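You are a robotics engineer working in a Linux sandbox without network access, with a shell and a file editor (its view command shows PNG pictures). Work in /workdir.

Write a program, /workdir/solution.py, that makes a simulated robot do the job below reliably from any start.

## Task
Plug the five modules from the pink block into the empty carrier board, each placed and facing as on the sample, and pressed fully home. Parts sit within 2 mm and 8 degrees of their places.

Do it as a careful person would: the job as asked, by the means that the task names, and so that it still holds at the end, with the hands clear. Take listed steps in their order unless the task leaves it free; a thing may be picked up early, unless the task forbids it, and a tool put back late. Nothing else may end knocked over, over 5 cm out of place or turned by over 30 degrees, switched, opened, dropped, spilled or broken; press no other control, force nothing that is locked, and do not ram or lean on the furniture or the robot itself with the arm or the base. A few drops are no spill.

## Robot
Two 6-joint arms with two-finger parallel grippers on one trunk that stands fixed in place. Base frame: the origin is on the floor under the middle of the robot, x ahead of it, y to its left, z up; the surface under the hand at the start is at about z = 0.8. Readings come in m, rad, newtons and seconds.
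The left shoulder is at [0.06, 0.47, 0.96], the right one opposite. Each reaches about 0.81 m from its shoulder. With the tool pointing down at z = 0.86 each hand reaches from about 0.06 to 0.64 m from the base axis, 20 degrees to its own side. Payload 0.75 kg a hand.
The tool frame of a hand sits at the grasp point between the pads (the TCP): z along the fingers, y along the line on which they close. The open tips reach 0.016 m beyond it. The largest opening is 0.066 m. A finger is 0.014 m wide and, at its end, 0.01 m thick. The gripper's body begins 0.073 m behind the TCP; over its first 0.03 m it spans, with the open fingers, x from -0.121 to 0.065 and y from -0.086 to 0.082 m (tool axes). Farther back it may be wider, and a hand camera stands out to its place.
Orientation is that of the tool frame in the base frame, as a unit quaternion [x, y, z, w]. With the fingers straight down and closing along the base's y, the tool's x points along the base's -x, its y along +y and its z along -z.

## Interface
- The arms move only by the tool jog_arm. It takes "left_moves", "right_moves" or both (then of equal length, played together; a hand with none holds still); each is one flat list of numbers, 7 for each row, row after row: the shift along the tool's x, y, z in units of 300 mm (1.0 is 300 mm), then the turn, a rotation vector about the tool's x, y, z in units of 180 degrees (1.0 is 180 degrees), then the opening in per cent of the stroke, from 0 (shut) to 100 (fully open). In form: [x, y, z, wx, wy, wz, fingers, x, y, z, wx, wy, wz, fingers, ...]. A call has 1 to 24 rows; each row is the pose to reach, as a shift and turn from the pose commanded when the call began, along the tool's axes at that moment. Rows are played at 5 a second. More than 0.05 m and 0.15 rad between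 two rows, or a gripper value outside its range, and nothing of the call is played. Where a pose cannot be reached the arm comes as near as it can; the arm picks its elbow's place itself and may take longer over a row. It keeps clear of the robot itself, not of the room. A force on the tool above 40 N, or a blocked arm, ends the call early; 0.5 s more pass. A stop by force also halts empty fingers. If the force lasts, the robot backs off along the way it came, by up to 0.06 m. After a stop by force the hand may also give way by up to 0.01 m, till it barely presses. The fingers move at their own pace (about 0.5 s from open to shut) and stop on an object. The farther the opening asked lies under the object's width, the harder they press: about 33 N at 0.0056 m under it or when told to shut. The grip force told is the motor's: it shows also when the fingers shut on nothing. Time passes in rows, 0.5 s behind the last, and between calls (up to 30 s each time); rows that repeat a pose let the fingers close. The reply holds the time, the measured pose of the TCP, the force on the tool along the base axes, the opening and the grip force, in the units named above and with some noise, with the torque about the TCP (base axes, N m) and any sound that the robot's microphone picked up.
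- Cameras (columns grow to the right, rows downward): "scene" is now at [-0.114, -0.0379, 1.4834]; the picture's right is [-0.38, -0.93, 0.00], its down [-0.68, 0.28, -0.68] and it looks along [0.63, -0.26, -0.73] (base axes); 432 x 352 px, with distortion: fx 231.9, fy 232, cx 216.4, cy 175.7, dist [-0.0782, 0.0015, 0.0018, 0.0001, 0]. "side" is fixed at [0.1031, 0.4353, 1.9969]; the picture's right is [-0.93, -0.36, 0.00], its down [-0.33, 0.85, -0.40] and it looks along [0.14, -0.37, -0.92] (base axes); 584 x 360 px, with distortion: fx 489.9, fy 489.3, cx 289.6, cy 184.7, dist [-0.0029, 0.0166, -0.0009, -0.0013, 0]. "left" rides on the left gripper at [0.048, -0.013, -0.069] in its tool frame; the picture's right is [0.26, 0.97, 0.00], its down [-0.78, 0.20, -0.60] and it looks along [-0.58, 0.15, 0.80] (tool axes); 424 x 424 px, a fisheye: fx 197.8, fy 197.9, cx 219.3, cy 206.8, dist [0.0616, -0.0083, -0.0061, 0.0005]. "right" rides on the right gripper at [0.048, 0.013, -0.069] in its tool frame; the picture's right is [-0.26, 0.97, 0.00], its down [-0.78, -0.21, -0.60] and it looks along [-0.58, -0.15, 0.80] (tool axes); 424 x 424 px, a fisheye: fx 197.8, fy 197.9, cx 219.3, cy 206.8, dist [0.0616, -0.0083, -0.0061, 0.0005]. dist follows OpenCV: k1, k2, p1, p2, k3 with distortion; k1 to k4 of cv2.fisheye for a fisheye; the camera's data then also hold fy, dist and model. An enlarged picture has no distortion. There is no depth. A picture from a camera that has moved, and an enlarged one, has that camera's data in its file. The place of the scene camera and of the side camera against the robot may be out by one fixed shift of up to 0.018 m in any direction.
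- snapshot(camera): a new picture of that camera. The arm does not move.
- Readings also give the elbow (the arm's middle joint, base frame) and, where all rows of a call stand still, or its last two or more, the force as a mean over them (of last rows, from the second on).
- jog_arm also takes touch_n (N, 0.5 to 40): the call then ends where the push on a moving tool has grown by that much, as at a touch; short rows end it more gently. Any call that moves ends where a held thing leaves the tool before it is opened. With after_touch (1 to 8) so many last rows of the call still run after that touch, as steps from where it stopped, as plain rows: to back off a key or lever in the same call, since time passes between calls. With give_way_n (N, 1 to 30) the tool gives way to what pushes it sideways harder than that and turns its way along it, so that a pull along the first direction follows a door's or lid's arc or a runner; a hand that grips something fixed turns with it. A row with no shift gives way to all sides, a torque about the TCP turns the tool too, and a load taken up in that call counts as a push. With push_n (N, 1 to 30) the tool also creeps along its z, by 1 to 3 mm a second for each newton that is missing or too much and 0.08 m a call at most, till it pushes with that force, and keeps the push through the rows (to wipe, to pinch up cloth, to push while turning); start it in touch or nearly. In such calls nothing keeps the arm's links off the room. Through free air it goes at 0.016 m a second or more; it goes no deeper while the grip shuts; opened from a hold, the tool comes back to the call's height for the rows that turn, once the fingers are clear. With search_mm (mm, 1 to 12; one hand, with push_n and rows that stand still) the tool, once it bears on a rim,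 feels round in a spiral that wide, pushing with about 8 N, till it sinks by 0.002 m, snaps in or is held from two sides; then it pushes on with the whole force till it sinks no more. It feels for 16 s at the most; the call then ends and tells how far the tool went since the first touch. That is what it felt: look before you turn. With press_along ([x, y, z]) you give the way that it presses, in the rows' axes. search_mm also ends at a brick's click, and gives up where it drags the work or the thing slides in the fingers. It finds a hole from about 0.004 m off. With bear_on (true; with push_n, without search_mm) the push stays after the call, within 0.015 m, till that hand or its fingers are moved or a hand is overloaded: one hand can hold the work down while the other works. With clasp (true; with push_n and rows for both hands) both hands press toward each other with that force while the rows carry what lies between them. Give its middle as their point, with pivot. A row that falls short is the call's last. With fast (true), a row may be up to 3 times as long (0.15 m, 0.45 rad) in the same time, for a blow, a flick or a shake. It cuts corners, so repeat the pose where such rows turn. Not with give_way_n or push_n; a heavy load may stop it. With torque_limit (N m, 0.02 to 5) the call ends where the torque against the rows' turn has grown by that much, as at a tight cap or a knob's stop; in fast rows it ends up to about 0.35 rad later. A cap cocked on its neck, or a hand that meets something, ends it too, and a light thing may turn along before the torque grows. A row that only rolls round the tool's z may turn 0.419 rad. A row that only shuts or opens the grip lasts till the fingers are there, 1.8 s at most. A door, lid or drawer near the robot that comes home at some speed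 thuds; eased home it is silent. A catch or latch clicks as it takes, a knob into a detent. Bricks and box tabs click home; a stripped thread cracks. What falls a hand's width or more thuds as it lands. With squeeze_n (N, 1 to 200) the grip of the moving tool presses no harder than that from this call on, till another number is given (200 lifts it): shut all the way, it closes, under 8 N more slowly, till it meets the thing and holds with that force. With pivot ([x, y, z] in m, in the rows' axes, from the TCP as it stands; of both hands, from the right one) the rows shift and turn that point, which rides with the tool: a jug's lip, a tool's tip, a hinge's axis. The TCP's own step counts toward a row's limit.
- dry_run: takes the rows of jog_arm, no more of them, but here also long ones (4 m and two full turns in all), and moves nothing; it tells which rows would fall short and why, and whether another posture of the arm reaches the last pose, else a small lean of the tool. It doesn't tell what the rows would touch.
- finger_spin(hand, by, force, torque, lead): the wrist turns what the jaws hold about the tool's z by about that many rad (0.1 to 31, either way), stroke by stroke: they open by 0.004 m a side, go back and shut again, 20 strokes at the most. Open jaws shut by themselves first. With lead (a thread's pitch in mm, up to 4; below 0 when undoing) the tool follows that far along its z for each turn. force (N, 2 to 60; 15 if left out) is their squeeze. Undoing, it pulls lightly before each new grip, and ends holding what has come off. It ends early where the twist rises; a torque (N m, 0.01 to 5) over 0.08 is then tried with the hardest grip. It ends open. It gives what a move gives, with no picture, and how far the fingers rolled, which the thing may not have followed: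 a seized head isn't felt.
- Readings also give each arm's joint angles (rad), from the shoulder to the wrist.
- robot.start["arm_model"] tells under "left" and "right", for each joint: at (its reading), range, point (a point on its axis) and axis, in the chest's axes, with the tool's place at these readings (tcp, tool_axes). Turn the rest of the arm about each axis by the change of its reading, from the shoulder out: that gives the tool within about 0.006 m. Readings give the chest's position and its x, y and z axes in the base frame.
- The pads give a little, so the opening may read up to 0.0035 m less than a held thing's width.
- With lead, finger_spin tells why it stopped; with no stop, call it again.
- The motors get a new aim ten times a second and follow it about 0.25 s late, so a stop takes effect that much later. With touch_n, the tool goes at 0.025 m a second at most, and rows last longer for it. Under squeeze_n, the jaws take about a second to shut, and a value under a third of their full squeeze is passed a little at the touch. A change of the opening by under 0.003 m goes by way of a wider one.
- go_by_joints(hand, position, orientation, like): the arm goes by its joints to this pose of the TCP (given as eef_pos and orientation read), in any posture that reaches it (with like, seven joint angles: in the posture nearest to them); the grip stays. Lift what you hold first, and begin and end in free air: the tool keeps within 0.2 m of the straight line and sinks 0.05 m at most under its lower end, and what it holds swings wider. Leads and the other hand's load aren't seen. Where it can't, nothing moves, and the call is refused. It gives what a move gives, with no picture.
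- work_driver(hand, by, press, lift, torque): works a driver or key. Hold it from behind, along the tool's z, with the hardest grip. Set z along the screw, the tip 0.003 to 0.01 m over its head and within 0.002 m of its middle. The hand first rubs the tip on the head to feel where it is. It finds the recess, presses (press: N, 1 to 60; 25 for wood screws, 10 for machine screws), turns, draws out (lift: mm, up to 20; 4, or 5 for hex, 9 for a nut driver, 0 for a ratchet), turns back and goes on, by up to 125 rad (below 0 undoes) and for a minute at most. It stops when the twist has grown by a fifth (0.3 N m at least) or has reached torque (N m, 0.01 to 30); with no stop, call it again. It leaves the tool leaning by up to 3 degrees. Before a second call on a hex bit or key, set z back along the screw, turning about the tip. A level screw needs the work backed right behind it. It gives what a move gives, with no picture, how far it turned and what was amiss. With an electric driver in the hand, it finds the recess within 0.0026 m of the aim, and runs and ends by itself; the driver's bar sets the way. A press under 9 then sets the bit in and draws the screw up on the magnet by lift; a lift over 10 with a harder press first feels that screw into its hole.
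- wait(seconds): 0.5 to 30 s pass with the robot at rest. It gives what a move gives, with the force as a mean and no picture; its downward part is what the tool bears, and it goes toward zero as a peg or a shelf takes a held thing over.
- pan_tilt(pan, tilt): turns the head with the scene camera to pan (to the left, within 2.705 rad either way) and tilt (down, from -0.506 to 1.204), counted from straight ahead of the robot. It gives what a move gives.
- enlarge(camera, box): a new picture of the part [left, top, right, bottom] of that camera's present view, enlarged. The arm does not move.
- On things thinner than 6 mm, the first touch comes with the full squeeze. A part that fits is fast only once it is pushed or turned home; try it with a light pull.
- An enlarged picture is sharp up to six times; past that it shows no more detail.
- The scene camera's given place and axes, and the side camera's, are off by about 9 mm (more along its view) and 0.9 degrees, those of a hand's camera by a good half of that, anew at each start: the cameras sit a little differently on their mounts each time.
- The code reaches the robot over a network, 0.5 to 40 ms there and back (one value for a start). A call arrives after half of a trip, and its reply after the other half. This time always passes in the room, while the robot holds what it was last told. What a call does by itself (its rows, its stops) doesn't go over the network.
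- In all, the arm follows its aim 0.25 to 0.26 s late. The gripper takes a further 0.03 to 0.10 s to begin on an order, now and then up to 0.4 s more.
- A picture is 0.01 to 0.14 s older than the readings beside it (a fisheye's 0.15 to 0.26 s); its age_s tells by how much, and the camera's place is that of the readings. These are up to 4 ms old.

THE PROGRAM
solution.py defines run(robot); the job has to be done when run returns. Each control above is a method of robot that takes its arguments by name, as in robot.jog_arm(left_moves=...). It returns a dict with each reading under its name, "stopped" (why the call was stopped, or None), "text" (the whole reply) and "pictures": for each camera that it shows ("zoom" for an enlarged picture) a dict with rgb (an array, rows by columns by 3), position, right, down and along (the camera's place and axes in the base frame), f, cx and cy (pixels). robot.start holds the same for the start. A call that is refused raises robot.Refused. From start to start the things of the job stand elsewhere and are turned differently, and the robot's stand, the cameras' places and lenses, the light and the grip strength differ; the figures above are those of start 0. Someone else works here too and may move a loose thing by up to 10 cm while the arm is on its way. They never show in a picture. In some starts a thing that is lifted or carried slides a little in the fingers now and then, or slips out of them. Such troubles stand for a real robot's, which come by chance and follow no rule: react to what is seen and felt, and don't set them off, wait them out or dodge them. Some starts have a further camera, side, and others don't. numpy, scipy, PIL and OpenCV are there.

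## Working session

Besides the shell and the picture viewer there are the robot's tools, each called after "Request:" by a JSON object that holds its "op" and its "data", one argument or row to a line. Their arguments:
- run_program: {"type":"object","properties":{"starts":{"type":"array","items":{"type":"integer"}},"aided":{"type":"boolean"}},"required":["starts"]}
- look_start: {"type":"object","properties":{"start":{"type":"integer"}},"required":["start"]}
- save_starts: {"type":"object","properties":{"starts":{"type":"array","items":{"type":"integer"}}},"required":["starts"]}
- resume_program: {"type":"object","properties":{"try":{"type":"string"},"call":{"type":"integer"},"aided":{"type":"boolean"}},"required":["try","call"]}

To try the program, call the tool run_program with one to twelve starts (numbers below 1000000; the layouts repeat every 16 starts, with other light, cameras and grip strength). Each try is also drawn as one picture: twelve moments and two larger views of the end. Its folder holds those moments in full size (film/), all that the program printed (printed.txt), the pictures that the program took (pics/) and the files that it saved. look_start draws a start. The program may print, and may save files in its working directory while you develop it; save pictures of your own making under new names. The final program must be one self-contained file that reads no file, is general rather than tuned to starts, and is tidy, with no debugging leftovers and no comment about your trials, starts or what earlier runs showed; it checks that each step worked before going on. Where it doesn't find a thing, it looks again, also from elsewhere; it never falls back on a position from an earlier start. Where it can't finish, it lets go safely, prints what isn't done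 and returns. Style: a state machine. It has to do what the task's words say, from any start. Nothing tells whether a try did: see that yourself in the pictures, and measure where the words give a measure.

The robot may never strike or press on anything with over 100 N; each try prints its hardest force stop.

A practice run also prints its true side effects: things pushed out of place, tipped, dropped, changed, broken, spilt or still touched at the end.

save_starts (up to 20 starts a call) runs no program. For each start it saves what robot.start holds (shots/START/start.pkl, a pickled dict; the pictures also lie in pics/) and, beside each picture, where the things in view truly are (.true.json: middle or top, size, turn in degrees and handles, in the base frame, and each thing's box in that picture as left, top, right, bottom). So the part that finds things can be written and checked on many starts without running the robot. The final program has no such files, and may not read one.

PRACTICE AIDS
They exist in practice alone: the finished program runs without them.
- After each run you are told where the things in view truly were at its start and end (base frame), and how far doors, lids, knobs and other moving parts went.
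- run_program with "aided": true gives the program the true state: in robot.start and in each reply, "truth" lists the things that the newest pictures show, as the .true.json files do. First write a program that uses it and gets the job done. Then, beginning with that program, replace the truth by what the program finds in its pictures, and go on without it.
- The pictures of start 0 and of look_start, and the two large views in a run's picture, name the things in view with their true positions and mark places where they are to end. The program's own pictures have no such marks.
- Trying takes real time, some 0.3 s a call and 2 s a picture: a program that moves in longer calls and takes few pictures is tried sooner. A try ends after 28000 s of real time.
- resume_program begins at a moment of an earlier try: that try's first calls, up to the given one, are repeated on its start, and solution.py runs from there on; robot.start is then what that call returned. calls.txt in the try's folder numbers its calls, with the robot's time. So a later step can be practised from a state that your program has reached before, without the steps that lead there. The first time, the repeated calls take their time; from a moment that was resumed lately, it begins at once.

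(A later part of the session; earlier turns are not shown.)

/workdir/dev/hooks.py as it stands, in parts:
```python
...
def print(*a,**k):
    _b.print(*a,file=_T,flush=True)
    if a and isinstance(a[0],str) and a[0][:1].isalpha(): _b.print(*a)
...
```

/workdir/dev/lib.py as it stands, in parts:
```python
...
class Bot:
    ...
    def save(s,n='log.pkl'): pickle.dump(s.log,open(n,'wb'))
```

Request:
{"op": "run_program", "data": {
  "starts": [611953,624137,637281,648902,653419,667774,671045,689230,692868,705591,718346,729983]
}}

```text
start 611953: the program ran to its end; ended at 318 s after 258 calls; force stops 0; side effects: none; picture: runs/039_start611953/film.png
truly, at the start (base frame, m): purple controller module middle [0.457, 0.096, 0.808], turned -111.0 degrees; green radio module middle [0.233, -0.005, 0.808], turned -76.0 degrees; red thumbstick module middle [0.243, -0.086, 0.819], turned 114.0 degrees; blue screen module middle [0.243, 0.091, 0.807], turned -107.0 degrees; yellow keypad module middle [0.355, 0.107, 0.809], turned 131.0 degrees; white trackball middle [0.35, -0.136, 0.818], turned -68.0 degrees; black parts tray middle [0.35, -0.136, 0.808], turned -68.0 degrees; pink antistatic block middle [0.328, 0.034, 0.804], turned -90.0 degrees; flux brush middle [0.5, 0.1, 0.808], turned -90.0 degrees; bench cloth middle [0.573, 0.338, 0.801]; sponge middle [0.6, 0.12, 0.816]; small green lead board middle [0.58, -0.05, 0.804], turned -90.0 degrees; iron cord middle [0.75, 0.123, 0.806]
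truly, at the end (base frame, m): purple controller module middle [0.353, 0.212, 0.82], turned -90.0 degrees; green radio module middle [0.353, 0.15, 0.82], turned -90.0 degrees; red thumbstick module middle [0.305, 0.235, 0.832], turned -90.0 degrees; blue screen module middle [0.305, 0.19, 0.82], turned -90.0 degrees; yellow keypad module middle [0.305, 0.145, 0.823], turned -90.0 degrees; direction pad middle [0.537, -0.437, 0.827], turned to 0.0 degrees (shut 0.0, open 5.0); left rear paddle middle [0.525, -0.573, 0.83], slid to -0.0 (shut 0.0, open 0.001); gamepad front shell middle [0.536, -0.456, 0.814], turned -90.0 degrees; gamepad back shell middle [0.525, -0.613, 0.821], turned -90.0 degrees; bench cloth middle [0.573, 0.338, 0.801]; right rear paddle middle [0.525, -0.653, 0.83], slid to -0.0 (shut 0.0, open 0.001); thumbstick cap middle [0.614, -0.42, 0.811], turned -90.0 degrees; green circuit board middle [0.623, -0.51, 0.803], turned -90.0 degrees; white trackball middle [0.35, -0.136, 0.818], turned -68.0 degrees; right shoulder bumper middle [0.603, -0.587, 0.809], turned -90.0 degrees; menu key strip middle [0.596, -0.605, 0.806], turned -90.0 degrees
truly, parts that move: direction pad turns from 0 (shut) to 5 (open) degrees: 0 at the start, 0 to 0 on the way, 0 at the end; left rear paddle slides from 0 (shut) to 1 (open) mm: -0 at the start, -0 to -0 on the way, -0 at the end; right rear paddle slides from 0 (shut) to 1 (open) mm: -0 at the start, -0 to -0 on the way, -0 at the end
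All five modules are plugged in as on the sample.

start 624137: the program ran to its end; ended at 678 s after 465 calls; force stops 0; side effects: none; picture: runs/039_start624137/film.png
truly, at the start (base frame, m): purple controller module middle [0.542, -0.017, 0.808], turned -6.0 degrees; green radio module middle [0.521, -0.139, 0.808], turned 162.0 degrees; red thumbstick module middle [0.317, 0.018, 0.812], turned 19.0 degrees; blue screen module middle [0.336, -0.075, 0.807], turned 110.0 degrees; yellow keypad module middle [0.554, 0.071, 0.81], turned 61.0 degrees; pink antistatic block middle [0.428, -0.066, 0.804], turned -90.0 degrees; white trackball middle [0.525, -0.215, 0.818], turned -62.0 degrees; black parts tray middle [0.525, -0.215, 0.808], turned -62.0 degrees; flux brush middle [0.6, 0.0, 0.808], turned -90.0 degrees; small green lead board middle [0.68, -0.15, 0.804], turned -90.0 degrees; sponge middle [0.7, 0.02, 0.816]
truly, at the end (base frame, m): purple controller module middle [0.453, 0.112, 0.82], turned -90.0 degrees; green radio module middle [0.453, 0.05, 0.82], turned -90.0 degrees; red thumbstick module middle [0.405, 0.135, 0.832], turned -90.0 degrees; blue screen module middle [0.405, 0.09, 0.82], turned -89.0 degrees; yellow keypad module middle [0.405, 0.045, 0.823], turned -90.0 degrees; white trackball middle [0.525, -0.215, 0.818], turned -62.0 degrees; black parts tray middle [0.525, -0.215, 0.808], turned -62.0 degrees; direction pad middle [0.636, -0.537, 0.827], turned to 0.0 degrees (shut 0.0, open 5.0); gamepad front shell middle [0.636, -0.556, 0.814], turned -90.0 degrees
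truly, parts that move: direction pad turns from 0 (shut) to 5 (open) degrees: 0 at the start, 0 to 0 on the way, 0 at the end
approach (radio): the module is not where it was
All five modules are plugged in as on the sample.

start 637281: the program ran to its end; ended at 308 s after 253 calls; force stops 0; side effects: none; picture: runs/039_start637281/film.png
truly, at the start (base frame, m): purple controller module middle [0.457, 0.096, 0.808], turned -111.0 degrees; green radio module middle [0.233, -0.005, 0.808], turned -76.0 degrees; red thumbstick module middle [0.243, -0.086, 0.819], turned 114.0 degrees; blue screen module middle [0.243, 0.091, 0.807], turned -107.0 degrees; yellow keypad module middle [0.355, 0.107, 0.809], turned 131.0 degrees; white trackball middle [0.35, -0.136, 0.818], turned -68.0 degrees; black parts tray middle [0.35, -0.136, 0.808], turned -68.0 degrees; pink antistatic block middle [0.328, 0.034, 0.804], turned -90.0 degrees; flux brush middle [0.5, 0.1, 0.808], turned -90.0 degrees; small green lead board middle [0.58, -0.05, 0.804], turned -90.0 degrees; sponge middle [0.6, 0.12, 0.816]; bench cloth middle [0.573, 0.338, 0.801]
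truly, at the end (base frame, m): purple controller module middle [0.353, 0.212, 0.82], turned -90.0 degrees; green radio module middle [0.353, 0.15, 0.82], turned -90.0 degrees; red thumbstick module middle [0.305, 0.235, 0.832], turned -90.0 degrees; blue screen module middle [0.305, 0.19, 0.82], turned -90.0 degrees; yellow keypad module middle [0.305, 0.145, 0.823], turned -90.0 degrees; direction pad middle [0.537, -0.437, 0.827], turned to 0.0 degrees (shut 0.0, open 5.0); left rear paddle middle [0.525, -0.573, 0.83], slid to -0.0 (shut 0.0, open 0.001); gamepad front shell middle [0.536, -0.456, 0.814], turned -90.0 degrees; gamepad back shell middle [0.525, -0.613, 0.821], turned -90.0 degrees; bench cloth middle [0.573, 0.338, 0.801]; right rear paddle middle [0.525, -0.653, 0.83], slid to -0.0 (shut 0.0, open 0.001); white trackball middle [0.35, -0.136, 0.818], turned -68.0 degrees; thumbstick cap middle [0.614, -0.42, 0.811], turned -90.0 degrees; black parts tray middle [0.35, -0.136, 0.808], turned -68.0 degrees; clear sensor lens middle [0.623, -0.444, 0.806], turned -90.0 degrees; green circuit board middle [0.623, -0.51, 0.803], turned -90.0 degrees
truly, parts that move: direction pad turns from 0 (shut) to 5 (open) degrees: 0 at the start, 0 to 0 on the way, 0 at the end; right rear paddle slides from 0 (shut) to 1 (open) mm: -0 at the start, -0 to -0 on the way, -0 at the end; left rear paddle slides from 0 (shut) to 1 (open) mm: -0 at the start, -0 to -0 on the way, -0 at the end
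All five modules are plugged in as on the sample.

start 648902: the program ran to its end; ended at 543 s after 362 calls; force stops 0; side effects: none; picture: runs/039_start648902/film.png
truly, at the start (base frame, m): purple controller module middle [0.448, -0.308, 0.808], turned 129.0 degrees; green radio module middle [0.422, -0.228, 0.808], turned -34.0 degrees; red thumbstick module middle [0.545, -0.13, 0.819], turned 31.0 degrees; blue screen module middle [0.321, -0.154, 0.807], turned 96.0 degrees; yellow keypad module middle [0.509, 0.07, 0.81], turned 155.0 degrees; pink antistatic block middle [0.428, -0.166, 0.804], turned -90.0 degrees; flux brush middle [0.6, -0.1, 0.808], turned -90.0 degrees; white trackball middle [0.531, -0.289, 0.818], turned -77.0 degrees; black parts tray middle [0.531, -0.289, 0.808], turned -77.0 degrees; bench cloth middle [0.673, 0.138, 0.801]; sponge middle [0.7, -0.08, 0.816]
truly, at the end (base frame, m): purple controller module middle [0.453, 0.012, 0.82], turned -90.0 degrees; green radio module middle [0.453, -0.05, 0.82], turned -90.0 degrees; red thumbstick module middle [0.405, 0.035, 0.832], turned -90.0 degrees; blue screen module middle [0.405, -0.01, 0.82], turned -90.0 degrees; yellow keypad module middle [0.405, -0.055, 0.823], turned -90.0 degrees; white trackball middle [0.531, -0.289, 0.818], turned -77.0 degrees; black parts tray middle [0.531, -0.289, 0.808], turned -77.0 degrees; pink antistatic block middle [0.424, -0.166, 0.804], turned -90.0 degrees; direction pad middle [0.636, -0.637, 0.827], turned to 0.0 degrees (shut 0.0, open 5.0); gamepad front shell middle [0.636, -0.656, 0.814], turned -90.0 degrees
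truly, parts that move: direction pad turns from 0 (shut) to 5 (open) degrees: 0 at the start, 0 to 0 on the way, 0 at the end
approach (radio): the module is not where it was
All five modules are plugged in as on the sample.

start 653419: the program ran to its end; ended at 352 s after 269 calls; force stops 0; side effects: none; picture: runs/039_start653419/film.png
truly, at the start (base frame, m): purple controller module middle [0.444, -0.04, 0.808], turned 104.0 degrees; green radio module middle [0.384, 0.138, 0.808], turned 88.0 degrees; red thumbstick module middle [0.592, 0.031, 0.819], turned -163.0 degrees; blue screen module middle [0.372, -0.015, 0.807], turned 10.0 degrees; yellow keypad module middle [0.401, -0.108, 0.81], turned -46.0 degrees; pink antistatic block middle [0.478, 0.034, 0.804], turned -90.0 degrees; white trackball middle [0.603, -0.102, 0.818], turned -72.0 degrees; black parts tray middle [0.603, -0.102, 0.808], turned -72.0 degrees; flux brush middle [0.65, 0.1, 0.808], turned -90.0 degrees; small green lead board middle [0.73, -0.05, 0.804], turned -90.0 degrees
truly, at the end (base frame, m): purple controller module middle [0.503, 0.212, 0.82], turned -90.0 degrees; green radio module middle [0.503, 0.15, 0.82], turned -89.0 degrees; red thumbstick module middle [0.455, 0.235, 0.832], turned -89.0 degrees; blue screen module middle [0.455, 0.19, 0.82], turned -90.0 degrees; yellow keypad module middle [0.455, 0.145, 0.823], turned -90.0 degrees; direction pad middle [0.686, -0.437, 0.827], turned to 0.0 degrees (shut 0.0, open 5.0); gamepad front shell middle [0.686, -0.456, 0.814], turned -90.0 degrees
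truly, parts that move: direction pad turns from 0 (shut) to 5 (open) degrees: 0 at the start, 0 to 0 on the way, 0 at the end
All five modules are plugged in as on the sample.

start 667774: the program ran to its end; ended at 489 s after 367 calls; force stops 0; side effects: none; picture: runs/039_start667774/film.png
truly, at the start (base frame, m): purple controller module middle [0.424, -0.168, 0.808], turned -153.0 degrees; green radio module middle [0.336, 0.021, 0.808], turned -68.0 degrees; red thumbstick module middle [0.435, -0.007, 0.819], turned -167.0 degrees; blue screen module middle [0.547, -0.045, 0.807], turned 4.0 degrees; yellow keypad module middle [0.55, 0.059, 0.81], turned -81.0 degrees; pink antistatic block middle [0.428, -0.066, 0.804], turned -90.0 degrees; white trackball middle [0.544, -0.171, 0.818], turned -93.0 degrees; black parts tray middle [0.544, -0.171, 0.808], turned -93.0 degrees; flux brush middle [0.6, 0.0, 0.808], turned -90.0 degrees; bench cloth middle [0.673, 0.238, 0.801]; sponge middle [0.7, 0.02, 0.816]; small green lead board middle [0.68, -0.15, 0.804], turned -90.0 degrees
truly, at the end (base frame, m): purple controller module middle [0.453, 0.112, 0.82], turned -90.0 degrees; green radio module middle [0.453, 0.05, 0.82], turned -90.0 degrees; red thumbstick module middle [0.405, 0.135, 0.832], turned -90.0 degrees; blue screen module middle [0.405, 0.089, 0.82], turned -90.0 degrees; yellow keypad module middle [0.405, 0.044, 0.823], turned -90.0 degrees; direction pad middle [0.636, -0.537, 0.827], turned to 0.0 degrees (shut 0.0, open 5.0); gamepad front shell middle [0.636, -0.556, 0.814], turned -90.0 degrees; white trackball middle [0.544, -0.171, 0.818], turned -93.0 degrees; black parts tray middle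 [0.544, -0.171, 0.808], turned -93.0 degrees
truly, parts that move: direction pad turns from 0 (shut) to 5 (open) degrees: 0 at the start, 0 to 0 on the way, 0 at the end
carry (thumbstick): the left arm stopped: stopped in row 16 (left hand): the held thing left the tool; the commanded pose is now the measured one
All five modules are plugged in as on the sample.

start 671045: the program ran to its end; ended at 323 s after 243 calls; force stops 0; side effects: none; picture: runs/039_start671045/film.png
truly, at the start (base frame, m): purple controller module middle [0.295, -0.184, 0.808], turned -22.0 degrees; green radio module middle [0.442, -0.027, 0.808], turned 90.0 degrees; red thumbstick module middle [0.22, -0.046, 0.819], turned 0.0 degrees; blue screen module middle [0.442, 0.078, 0.807], turned 36.0 degrees; yellow keypad module middle [0.243, 0.041, 0.81], turned -170.0 degrees; white trackball middle [0.388, -0.208, 0.818], turned -88.0 degrees; pink antistatic block middle [0.328, -0.066, 0.804], turned -90.0 degrees; black parts tray middle [0.388, -0.208, 0.808], turned -88.0 degrees; flux brush middle [0.5, 0.0, 0.808], turned -90.0 degrees; small green lead board middle [0.58, -0.15, 0.804], turned -90.0 degrees; bench cloth middle [0.573, 0.238, 0.801]; sponge middle [0.6, 0.02, 0.816]; solder reel middle [0.647, -0.28, 0.813], turned -90.0 degrees; soldering iron middle [0.73, -0.15, 0.828], turned -90.0 degrees
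truly, at the end (base frame, m): purple controller module middle [0.353, 0.112, 0.82], turned -90.0 degrees; green radio module middle [0.353, 0.05, 0.82], turned -90.0 degrees; red thumbstick module middle [0.305, 0.135, 0.832], turned -90.0 degrees; blue screen module middle [0.305, 0.09, 0.82], turned -90.0 degrees; yellow keypad module middle [0.305, 0.045, 0.823], turned -90.0 degrees; direction pad middle [0.537, -0.537, 0.827], turned to 0.0 degrees (shut 0.0, open 5.0); gamepad front shell middle [0.536, -0.556, 0.814], turned -90.0 degrees; white trackball middle [0.388, -0.208, 0.818], turned -88.0 degrees; black parts tray middle [0.388, -0.208, 0.808], turned -88.0 degrees; left rear paddle middle [0.525, -0.673, 0.83], slid to -0.0 (shut 0.0, open 0.001); thumbstick cap middle [0.614, -0.52, 0.811], turned -90.0 degrees; gamepad back shell middle [0.525, -0.713, 0.821], turned -90.0 degrees; bench cloth middle [0.573, 0.238, 0.801]; green circuit board middle [0.623, -0.61, 0.803], turned -90.0 degrees; grid mat middle [0.627, -0.6, 0.801], turned -90.0 degrees; white ball holder middle [0.667, -0.547, 0.819], turned -90.0 degrees
truly, parts that move: direction pad turns from 0 (shut) to 5 (open) degrees: 0 at the start, 0 to 0 on the way, 0 at the end; left rear paddle slides from 0 (shut) to 1 (open) mm: -0 at the start, -0 to -0 on the way, -0 at the end
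All five modules are plugged in as on the sample.

start 689230: the program ran to its end; ended at 471 s after 337 calls; force stops 0; side effects: none; picture: runs/039_start689230/film.png
truly, at the start (base frame, m): purple controller module middle [0.424, -0.168, 0.808], turned -153.0 degrees; green radio module middle [0.336, 0.021, 0.808], turned -68.0 degrees; red thumbstick module middle [0.435, -0.007, 0.819], turned -167.0 degrees; blue screen module middle [0.547, -0.045, 0.807], turned 4.0 degrees; yellow keypad module middle [0.55, 0.059, 0.81], turned -81.0 degrees; pink antistatic block middle [0.428, -0.066, 0.804], turned -90.0 degrees; flux brush middle [0.6, 0.0, 0.808], turned -90.0 degrees; bench cloth middle [0.673, 0.238, 0.801]; white trackball middle [0.544, -0.171, 0.818], turned -93.0 degrees; black parts tray middle [0.544, -0.171, 0.808], turned -93.0 degrees; sponge middle [0.7, 0.02, 0.816]
truly, at the end (base frame, m): purple controller module middle [0.453, 0.112, 0.82], turned -90.0 degrees; green radio module middle [0.453, 0.05, 0.82], turned -90.0 degrees; red thumbstick module middle [0.405, 0.135, 0.832], turned -90.0 degrees; blue screen module middle [0.405, 0.09, 0.82], turned -90.0 degrees; yellow keypad module middle [0.405, 0.044, 0.823], turned -91.0 degrees; direction pad middle [0.636, -0.537, 0.827], turned to 0.0 degrees (shut 0.0, open 5.0); gamepad front shell middle [0.636, -0.556, 0.814], turned -90.0 degrees; white trackball middle [0.544, -0.171, 0.818], turned -93.0 degrees; black parts tray middle [0.544, -0.171, 0.808], turned -93.0 degrees
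truly, parts that move: direction pad turns from 0 (shut) to 5 (open) degrees: 0 at the start, 0 to 0 on the way, 0 at the end
approach (screen): the module is not where it was
All five modules are plugged in as on the sample.

start 692868: the program ran to its end; ended at 520 s after 408 calls; force stops 0; side effects: none; picture: runs/039_start692868/film.png
truly, at the start (base frame, m): purple controller module middle [0.408, -0.205, 0.808], turned -64.0 degrees; green radio module middle [0.555, -0.16, 0.808], turned -1.0 degrees; red thumbstick module middle [0.589, 0.053, 0.819], turned -80.0 degrees; blue screen module middle [0.378, -0.027, 0.807], turned -146.0 degrees; yellow keypad module middle [0.597, -0.043, 0.81], turned 32.0 degrees; white trackball middle [0.492, -0.22, 0.818], turned -108.0 degrees; black parts tray middle [0.492, -0.22, 0.808], turned -108.0 degrees; pink antistatic block middle [0.478, -0.066, 0.804], turned -90.0 degrees
truly, at the end (base frame, m): purple controller module middle [0.503, 0.112, 0.82], turned -90.0 degrees; green radio module middle [0.503, 0.05, 0.82], turned -90.0 degrees; red thumbstick module middle [0.455, 0.135, 0.832], turned -90.0 degrees; blue screen module middle [0.455, 0.09, 0.82], turned -90.0 degrees; yellow keypad module middle [0.455, 0.045, 0.823], turned -90.0 degrees; white trackball middle [0.492, -0.22, 0.818], turned -108.0 degrees; black parts tray middle [0.492, -0.22, 0.808], turned -108.0 degrees; direction pad middle [0.687, -0.537, 0.827], turned to 0.0 degrees (shut 0.0, open 5.0)
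truly, parts that move: direction pad turns from 0 (shut) to 5 (open) degrees: 0 at the start, 0 to 0 on the way, 0 at the end
All five modules are plugged in as on the sample.

start 705591: the program ran to its end; ended at 476 s after 351 calls; force stops 0; side effects: none; picture: runs/039_start705591/film.png
truly, at the start (base frame, m): purple controller module middle [0.271, -0.07, 0.808], turned 94.0 degrees; green radio module middle [0.472, -0.003, 0.808], turned 117.0 degrees; red thumbstick module middle [0.498, -0.08, 0.819], turned -135.0 degrees; blue screen module middle [0.392, -0.216, 0.807], turned -160.0 degrees; yellow keypad module middle [0.32, -0.243, 0.81], turned -172.0 degrees; pink antistatic block middle [0.378, -0.116, 0.804], turned -90.0 degrees; flux brush middle [0.55, -0.05, 0.808], turned -90.0 degrees; white trackball middle [0.471, -0.223, 0.818], turned -89.0 degrees; bench cloth middle [0.623, 0.188, 0.801]; black parts tray middle [0.471, -0.223, 0.808], turned -89.0 degrees; sponge middle [0.65, -0.03, 0.816]
truly, at the end (base frame, m): purple controller module middle [0.403, 0.062, 0.82], turned -90.0 degrees; green radio module middle [0.403, 0.0, 0.82], turned -90.0 degrees; red thumbstick module middle [0.355, 0.085, 0.832], turned -90.0 degrees; blue screen module middle [0.355, 0.04, 0.82], turned -90.0 degrees; yellow keypad module middle [0.355, -0.005, 0.823], turned -90.0 degrees; white trackball middle [0.471, -0.223, 0.818], turned -89.0 degrees; black parts tray middle [0.471, -0.223, 0.808], turned -89.0 degrees; direction pad middle [0.587, -0.587, 0.827], turned to 0.0 degrees (shut 0.0, open 5.0); gamepad front shell middle [0.586, -0.606, 0.814], turned -90.0 degrees; pink antistatic block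 middle [0.375, -0.114, 0.804], turned -89.0 degrees; thumbstick cap middle [0.664, -0.57, 0.811], turned -90.0 degrees
truly, parts that move: direction pad turns from 0 (shut) to 5 (open) degrees: 0 at the start, 0 to 0 on the way, 0 at the end
approach (controller): the module is not where it was
All five modules are plugged in as on the sample.

start 718346: the program ran to its end; ended at 366 s after 282 calls; force stops 0; side effects: none; picture: runs/039_start718346/film.png
truly, at the start (base frame, m): purple controller module middle [0.489, 0.127, 0.808], turned 164.0 degrees; green radio module middle [0.315, 0.054, 0.808], turned 5.0 degrees; red thumbstick module middle [0.498, -0.069, 0.819], turned -90.0 degrees; blue screen module middle [0.493, 0.069, 0.807], turned 99.0 degrees; yellow keypad module middle [0.347, -0.128, 0.81], turned 39.0 degrees; pink antistatic block middle [0.378, -0.016, 0.804], turned -90.0 degrees; white trackball middle [0.482, -0.133, 0.818], turned -109.0 degrees; black parts tray middle [0.482, -0.133, 0.808], turned -109.0 degrees; flux brush middle [0.55, 0.05, 0.808], turned -90.0 degrees; small green lead board middle [0.63, -0.1, 0.804], turned -90.0 degrees; sponge middle [0.65, 0.07, 0.816]; bench cloth middle [0.623, 0.288, 0.801]; solder reel middle [0.697, -0.23, 0.813], turned -90.0 degrees
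truly, at the end (base frame, m): purple controller module middle [0.403, 0.162, 0.82], turned -90.0 degrees; green radio module middle [0.403, 0.1, 0.82], turned -90.0 degrees; red thumbstick module middle [0.355, 0.185, 0.832], turned -90.0 degrees; blue screen module middle [0.355, 0.14, 0.82], turned -90.0 degrees; yellow keypad module middle [0.355, 0.095, 0.823], turned -90.0 degrees; direction pad middle [0.587, -0.487, 0.827], turned to 0.0 degrees (shut 0.0, open 5.0); gamepad front shell middle [0.586, -0.506, 0.814], turned -90.0 degrees; gamepad back shell middle [0.575, -0.663, 0.821], turned -90.0 degrees; bench cloth middle [0.623, 0.288, 0.801]; thumbstick cap middle [0.664, -0.47, 0.811], turned -90.0 degrees; right rear paddle middle [0.575, -0.703, 0.83], slid to -0.0 (shut 0.0, open 0.001); white trackball middle [0.482, -0.133, 0.818], turned -109.0 degrees; green circuit board middle [0.673, -0.56, 0.803], turned -90.0 degrees; grid mat middle [0.677, -0.55, 0.801], turned -90.0 degrees; black parts tray middle [0.482, -0.133, 0.808], turned -109.0 degrees; white ball holder middle [0.717, -0.497, 0.819], turned -90.0 degrees
truly, parts that move: direction pad turns from 0 (shut) to 5 (open) degrees: 0 at the start, 0 to 0 on the way, 0 at the end; right rear paddle slides from 0 (shut) to 1 (open) mm: -0 at the start, -0 to -0 on the way, -0 at the end
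All five modules are plugged in as on the sample.

start 729983: the program ran to its end; ended at 413 s after 310 calls; force stops 0; side effects: none; picture: runs/039_start729983/film.png
truly, at the start (base frame, m): purple controller module middle [0.293, -0.149, 0.808], turned 56.0 degrees; green radio module middle [0.302, 0.086, 0.808], turned -94.0 degrees; red thumbstick module middle [0.272, -0.062, 0.819], turned -69.0 degrees; blue screen module middle [0.353, -0.085, 0.807], turned -21.0 degrees; yellow keypad module middle [0.378, 0.054, 0.809], turned 169.0 degrees; white trackball middle [0.402, -0.153, 0.818], turned -103.0 degrees; black parts tray middle [0.402, -0.153, 0.808], turned -103.0 degrees; pink antistatic block middle [0.381, -0.011, 0.804], turned -88.0 degrees; flux brush middle [0.55, 0.05, 0.808], turned -90.0 degrees; bench cloth middle [0.623, 0.288, 0.801]; small green lead board middle [0.63, -0.1, 0.804], turned -90.0 degrees; sponge middle [0.65, 0.07, 0.816]
truly, at the end (base frame, m): purple controller module middle [0.403, 0.162, 0.82], turned -90.0 degrees; green radio module middle [0.403, 0.1, 0.82], turned -90.0 degrees; red thumbstick module middle [0.355, 0.185, 0.832], turned -90.0 degrees; blue screen module middle [0.355, 0.14, 0.82], turned -90.0 degrees; yellow keypad module middle [0.355, 0.095, 0.823], turned -90.0 degrees; direction pad middle [0.586, -0.487, 0.827], turned to 0.0 degrees (shut 0.0, open 5.0); gamepad front shell middle [0.586, -0.506, 0.814], turned -90.0 degrees; white trackball middle [0.402, -0.153, 0.818], turned -103.0 degrees; black parts tray middle [0.402, -0.153, 0.808], turned -103.0 degrees; gamepad back shell middle [0.575, -0.663, 0.821], turned -90.0 degrees; thumbstick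 cap middle [0.664, -0.47, 0.811], turned -90.0 degrees; bench cloth middle [0.623, 0.288, 0.801]; clear sensor lens middle [0.672, -0.494, 0.806], turned -90.0 degrees; green circuit board middle [0.672, -0.56, 0.803], turned -90.0 degrees
truly, parts that move: right rear paddle slides from 0 (shut) to 1 (open) mm: -0 at the start, -0 to -0 on the way, -0 at the end; direction pad turns from 0 (shut) to 5 (open) degrees: 0 at the start, 0 to 0 on the way, 0 at the end
grasp (radio): the fingers closed to 0.0 mm
All five modules are plugged in as on the sample.
```

```bash
cd /workdir && cmp solution.py dev/solution_037.py && echo same && wc -l solution.py && python3 -m py_compile solution.py && ls runs | tail -32 && ls runs/$(ls runs | tail -1) && grep -nE "truth|open\(|pickle|trial|start [0-9]" solution.py | head
```

```text
same
1695 solution.py
036_start401001
036_start403003
036_start42
036_start53
037_start408008
037_start409009
037_start410010
037_start411011
037_start412012
037_start413013
037_start414014
037_start415015
038_start500000
038_start501001
038_start502002
038_start503003
038_start504004
038_start505005
038_start506006
038_start507007
039_start611953
039_start624137
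039_start637281
039_start648902
039_start653419
039_start667774
039_start671045
039_start689230
039_start692868
039_start705591
039_start718346
039_start729983
calls.txt
film
film.png
pics
printed.txt
solution.py
```

```bash
cd /workdir && python3 - <<'E'
import glob
from PIL import Image, ImageDraw
ds=sorted(glob.glob('runs/039_*'))
W=480;H=400
M=Image.new('RGB',(W*4,H*3))
for i,d in enumerate(ds):
    z=sorted(glob.glob(d+'/pics/*_zoom.png'))
    im=Image.open(z[-1]).convert('RGB'); print(d,z[-1],im.size)
    im.thumbnail((W,H))
    ImageDraw.Draw(im).text((4,4),d[-6:],fill=(255,255,0))
    M.paste(im,((i%4)*W,(i//4)*H))
M.save('dev/mosaic_039.png')
E
for d in runs/039_*; do echo "== $d"; cmp $d/solution.py solution.py; tail -n 3 $d/printed.txt; done
```

```text
runs/039_start611953 runs/039_start611953/pics/288_zoom.png (424, 424)
runs/039_start624137 runs/039_start624137/pics/507_zoom.png (424, 424)
runs/039_start637281 runs/039_start637281/pics/283_zoom.png (424, 424)
runs/039_start648902 runs/039_start648902/pics/400_zoom.png (424, 424)
runs/039_start653419 runs/039_start653419/pics/302_zoom.png (424, 424)
runs/039_start667774 runs/039_start667774/pics/404_zoom.png (424, 424)
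runs/039_start671045 runs/039_start671045/pics/277_zoom.png (424, 424)
runs/039_start689230 runs/039_start689230/pics/375_zoom.png (424, 424)
runs/039_start692868 runs/039_start692868/pics/448_zoom.png (424, 424)
runs/039_start705591 runs/039_start705591/pics/391_zoom.png (424, 424)
runs/039_start718346 runs/039_start718346/pics/315_zoom.png (424, 424)
runs/039_start729983 runs/039_start729983/pics/345_zoom.png (424, 424)
== runs/039_start611953
All five modules are plugged in as on the sample.
== runs/039_start624137
approach (radio): the module is not where it was
All five modules are plugged in as on the sample.
== runs/039_start637281
All five modules are plugged in as on the sample.
== runs/039_start648902
approach (radio): the module is not where it was
All five modules are plugged in as on the sample.
== runs/039_start653419
All five modules are plugged in as on the sample.
== runs/039_start667774
carry (thumbstick): the left arm stopped: stopped in row 16 (left hand): the held thing left the tool; the commanded pose is now the measured one
All five modules are plugged in as on the sample.
== runs/039_start671045
All five modules are plugged in as on the sample.
== runs/039_start689230
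approach (screen): the module is not where it was
All five modules are plugged in as on the sample.
== runs/039_start692868
All five modules are plugged in as on the sample.
== runs/039_start705591
approach (controller): the module is not where it was
All five modules are plugged in as on the sample.
== runs/039_start718346
All five modules are plugged in as on the sample.
== runs/039_start729983
grasp (radio): the fingers closed to 0.0 mm
All five modules are plugged in as on the sample.
```

View /workdir/dev/mosaic_039.png

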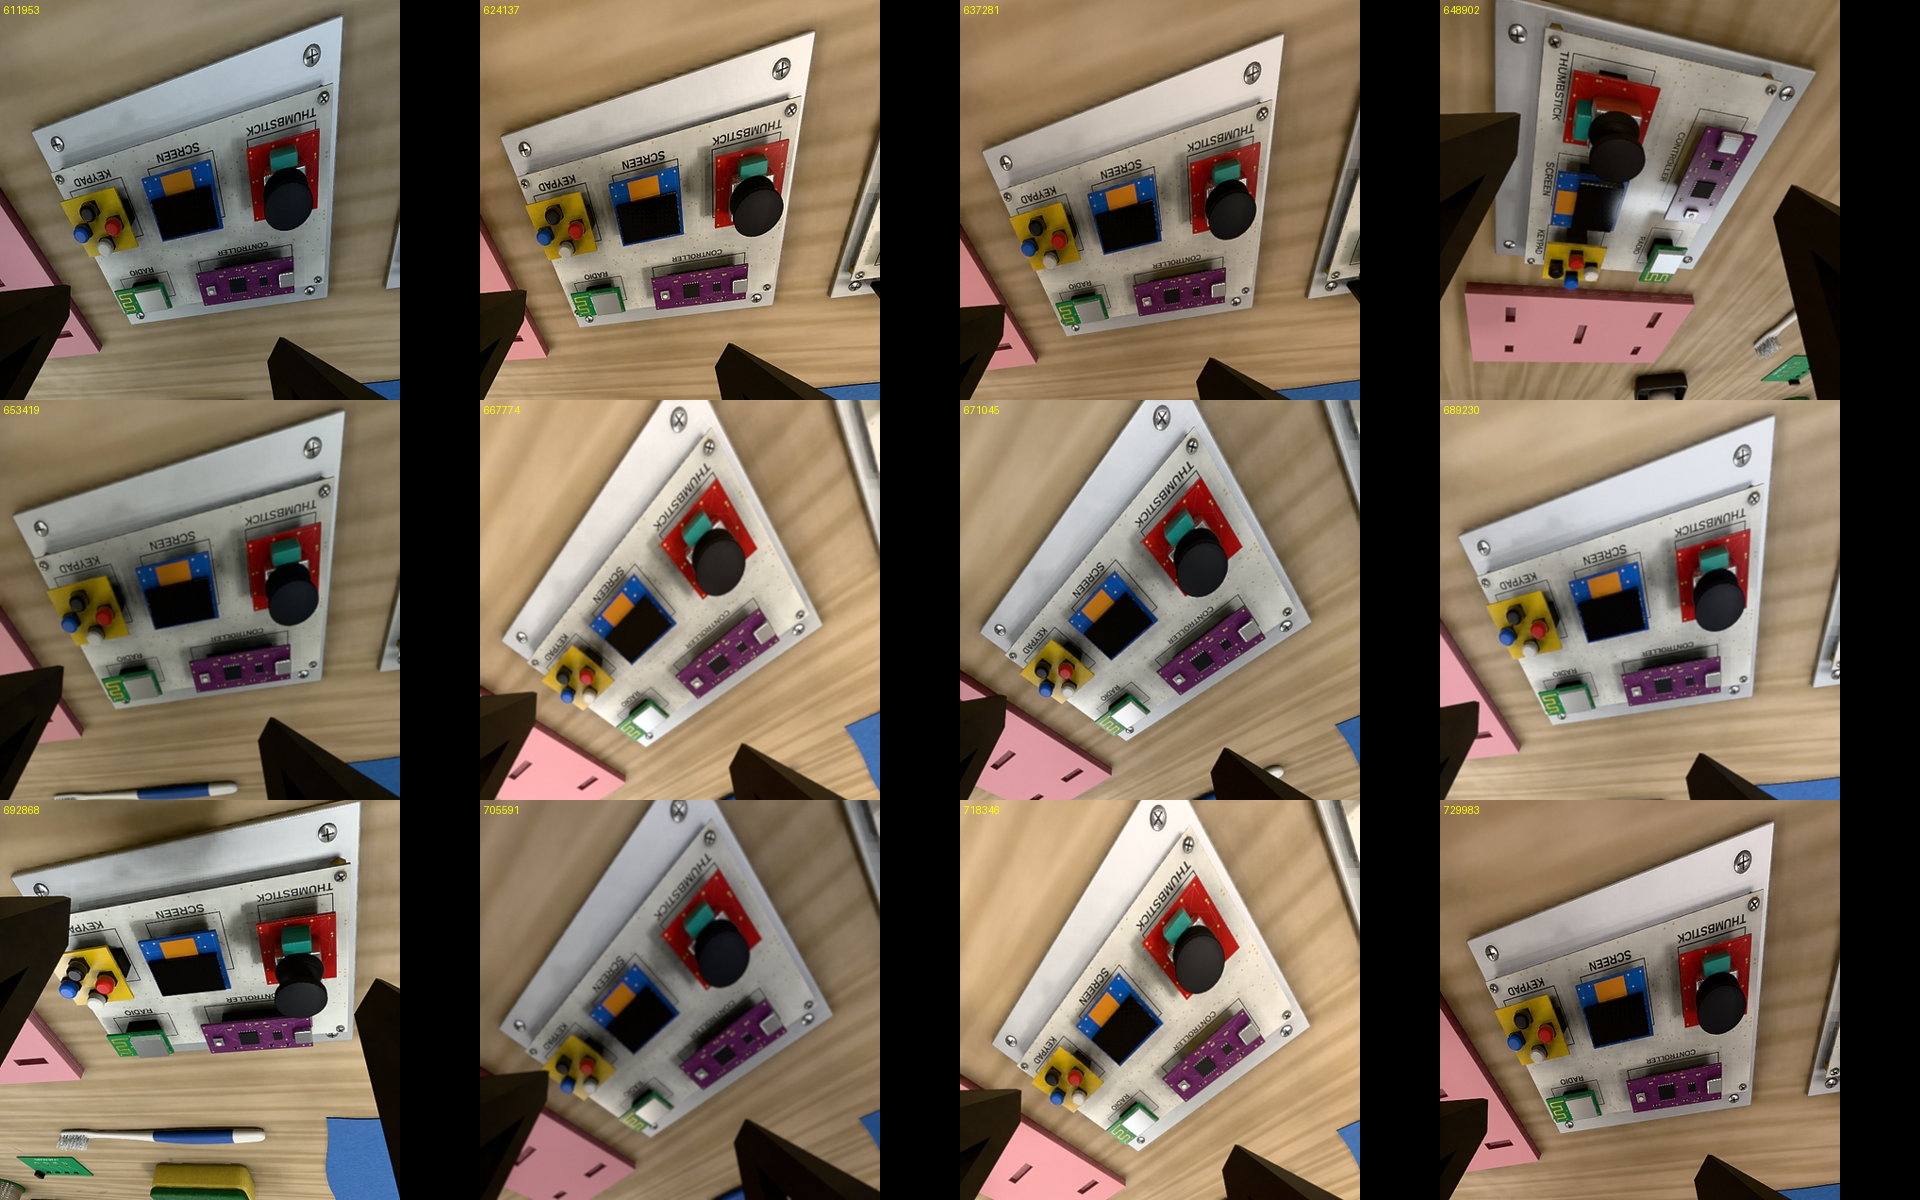

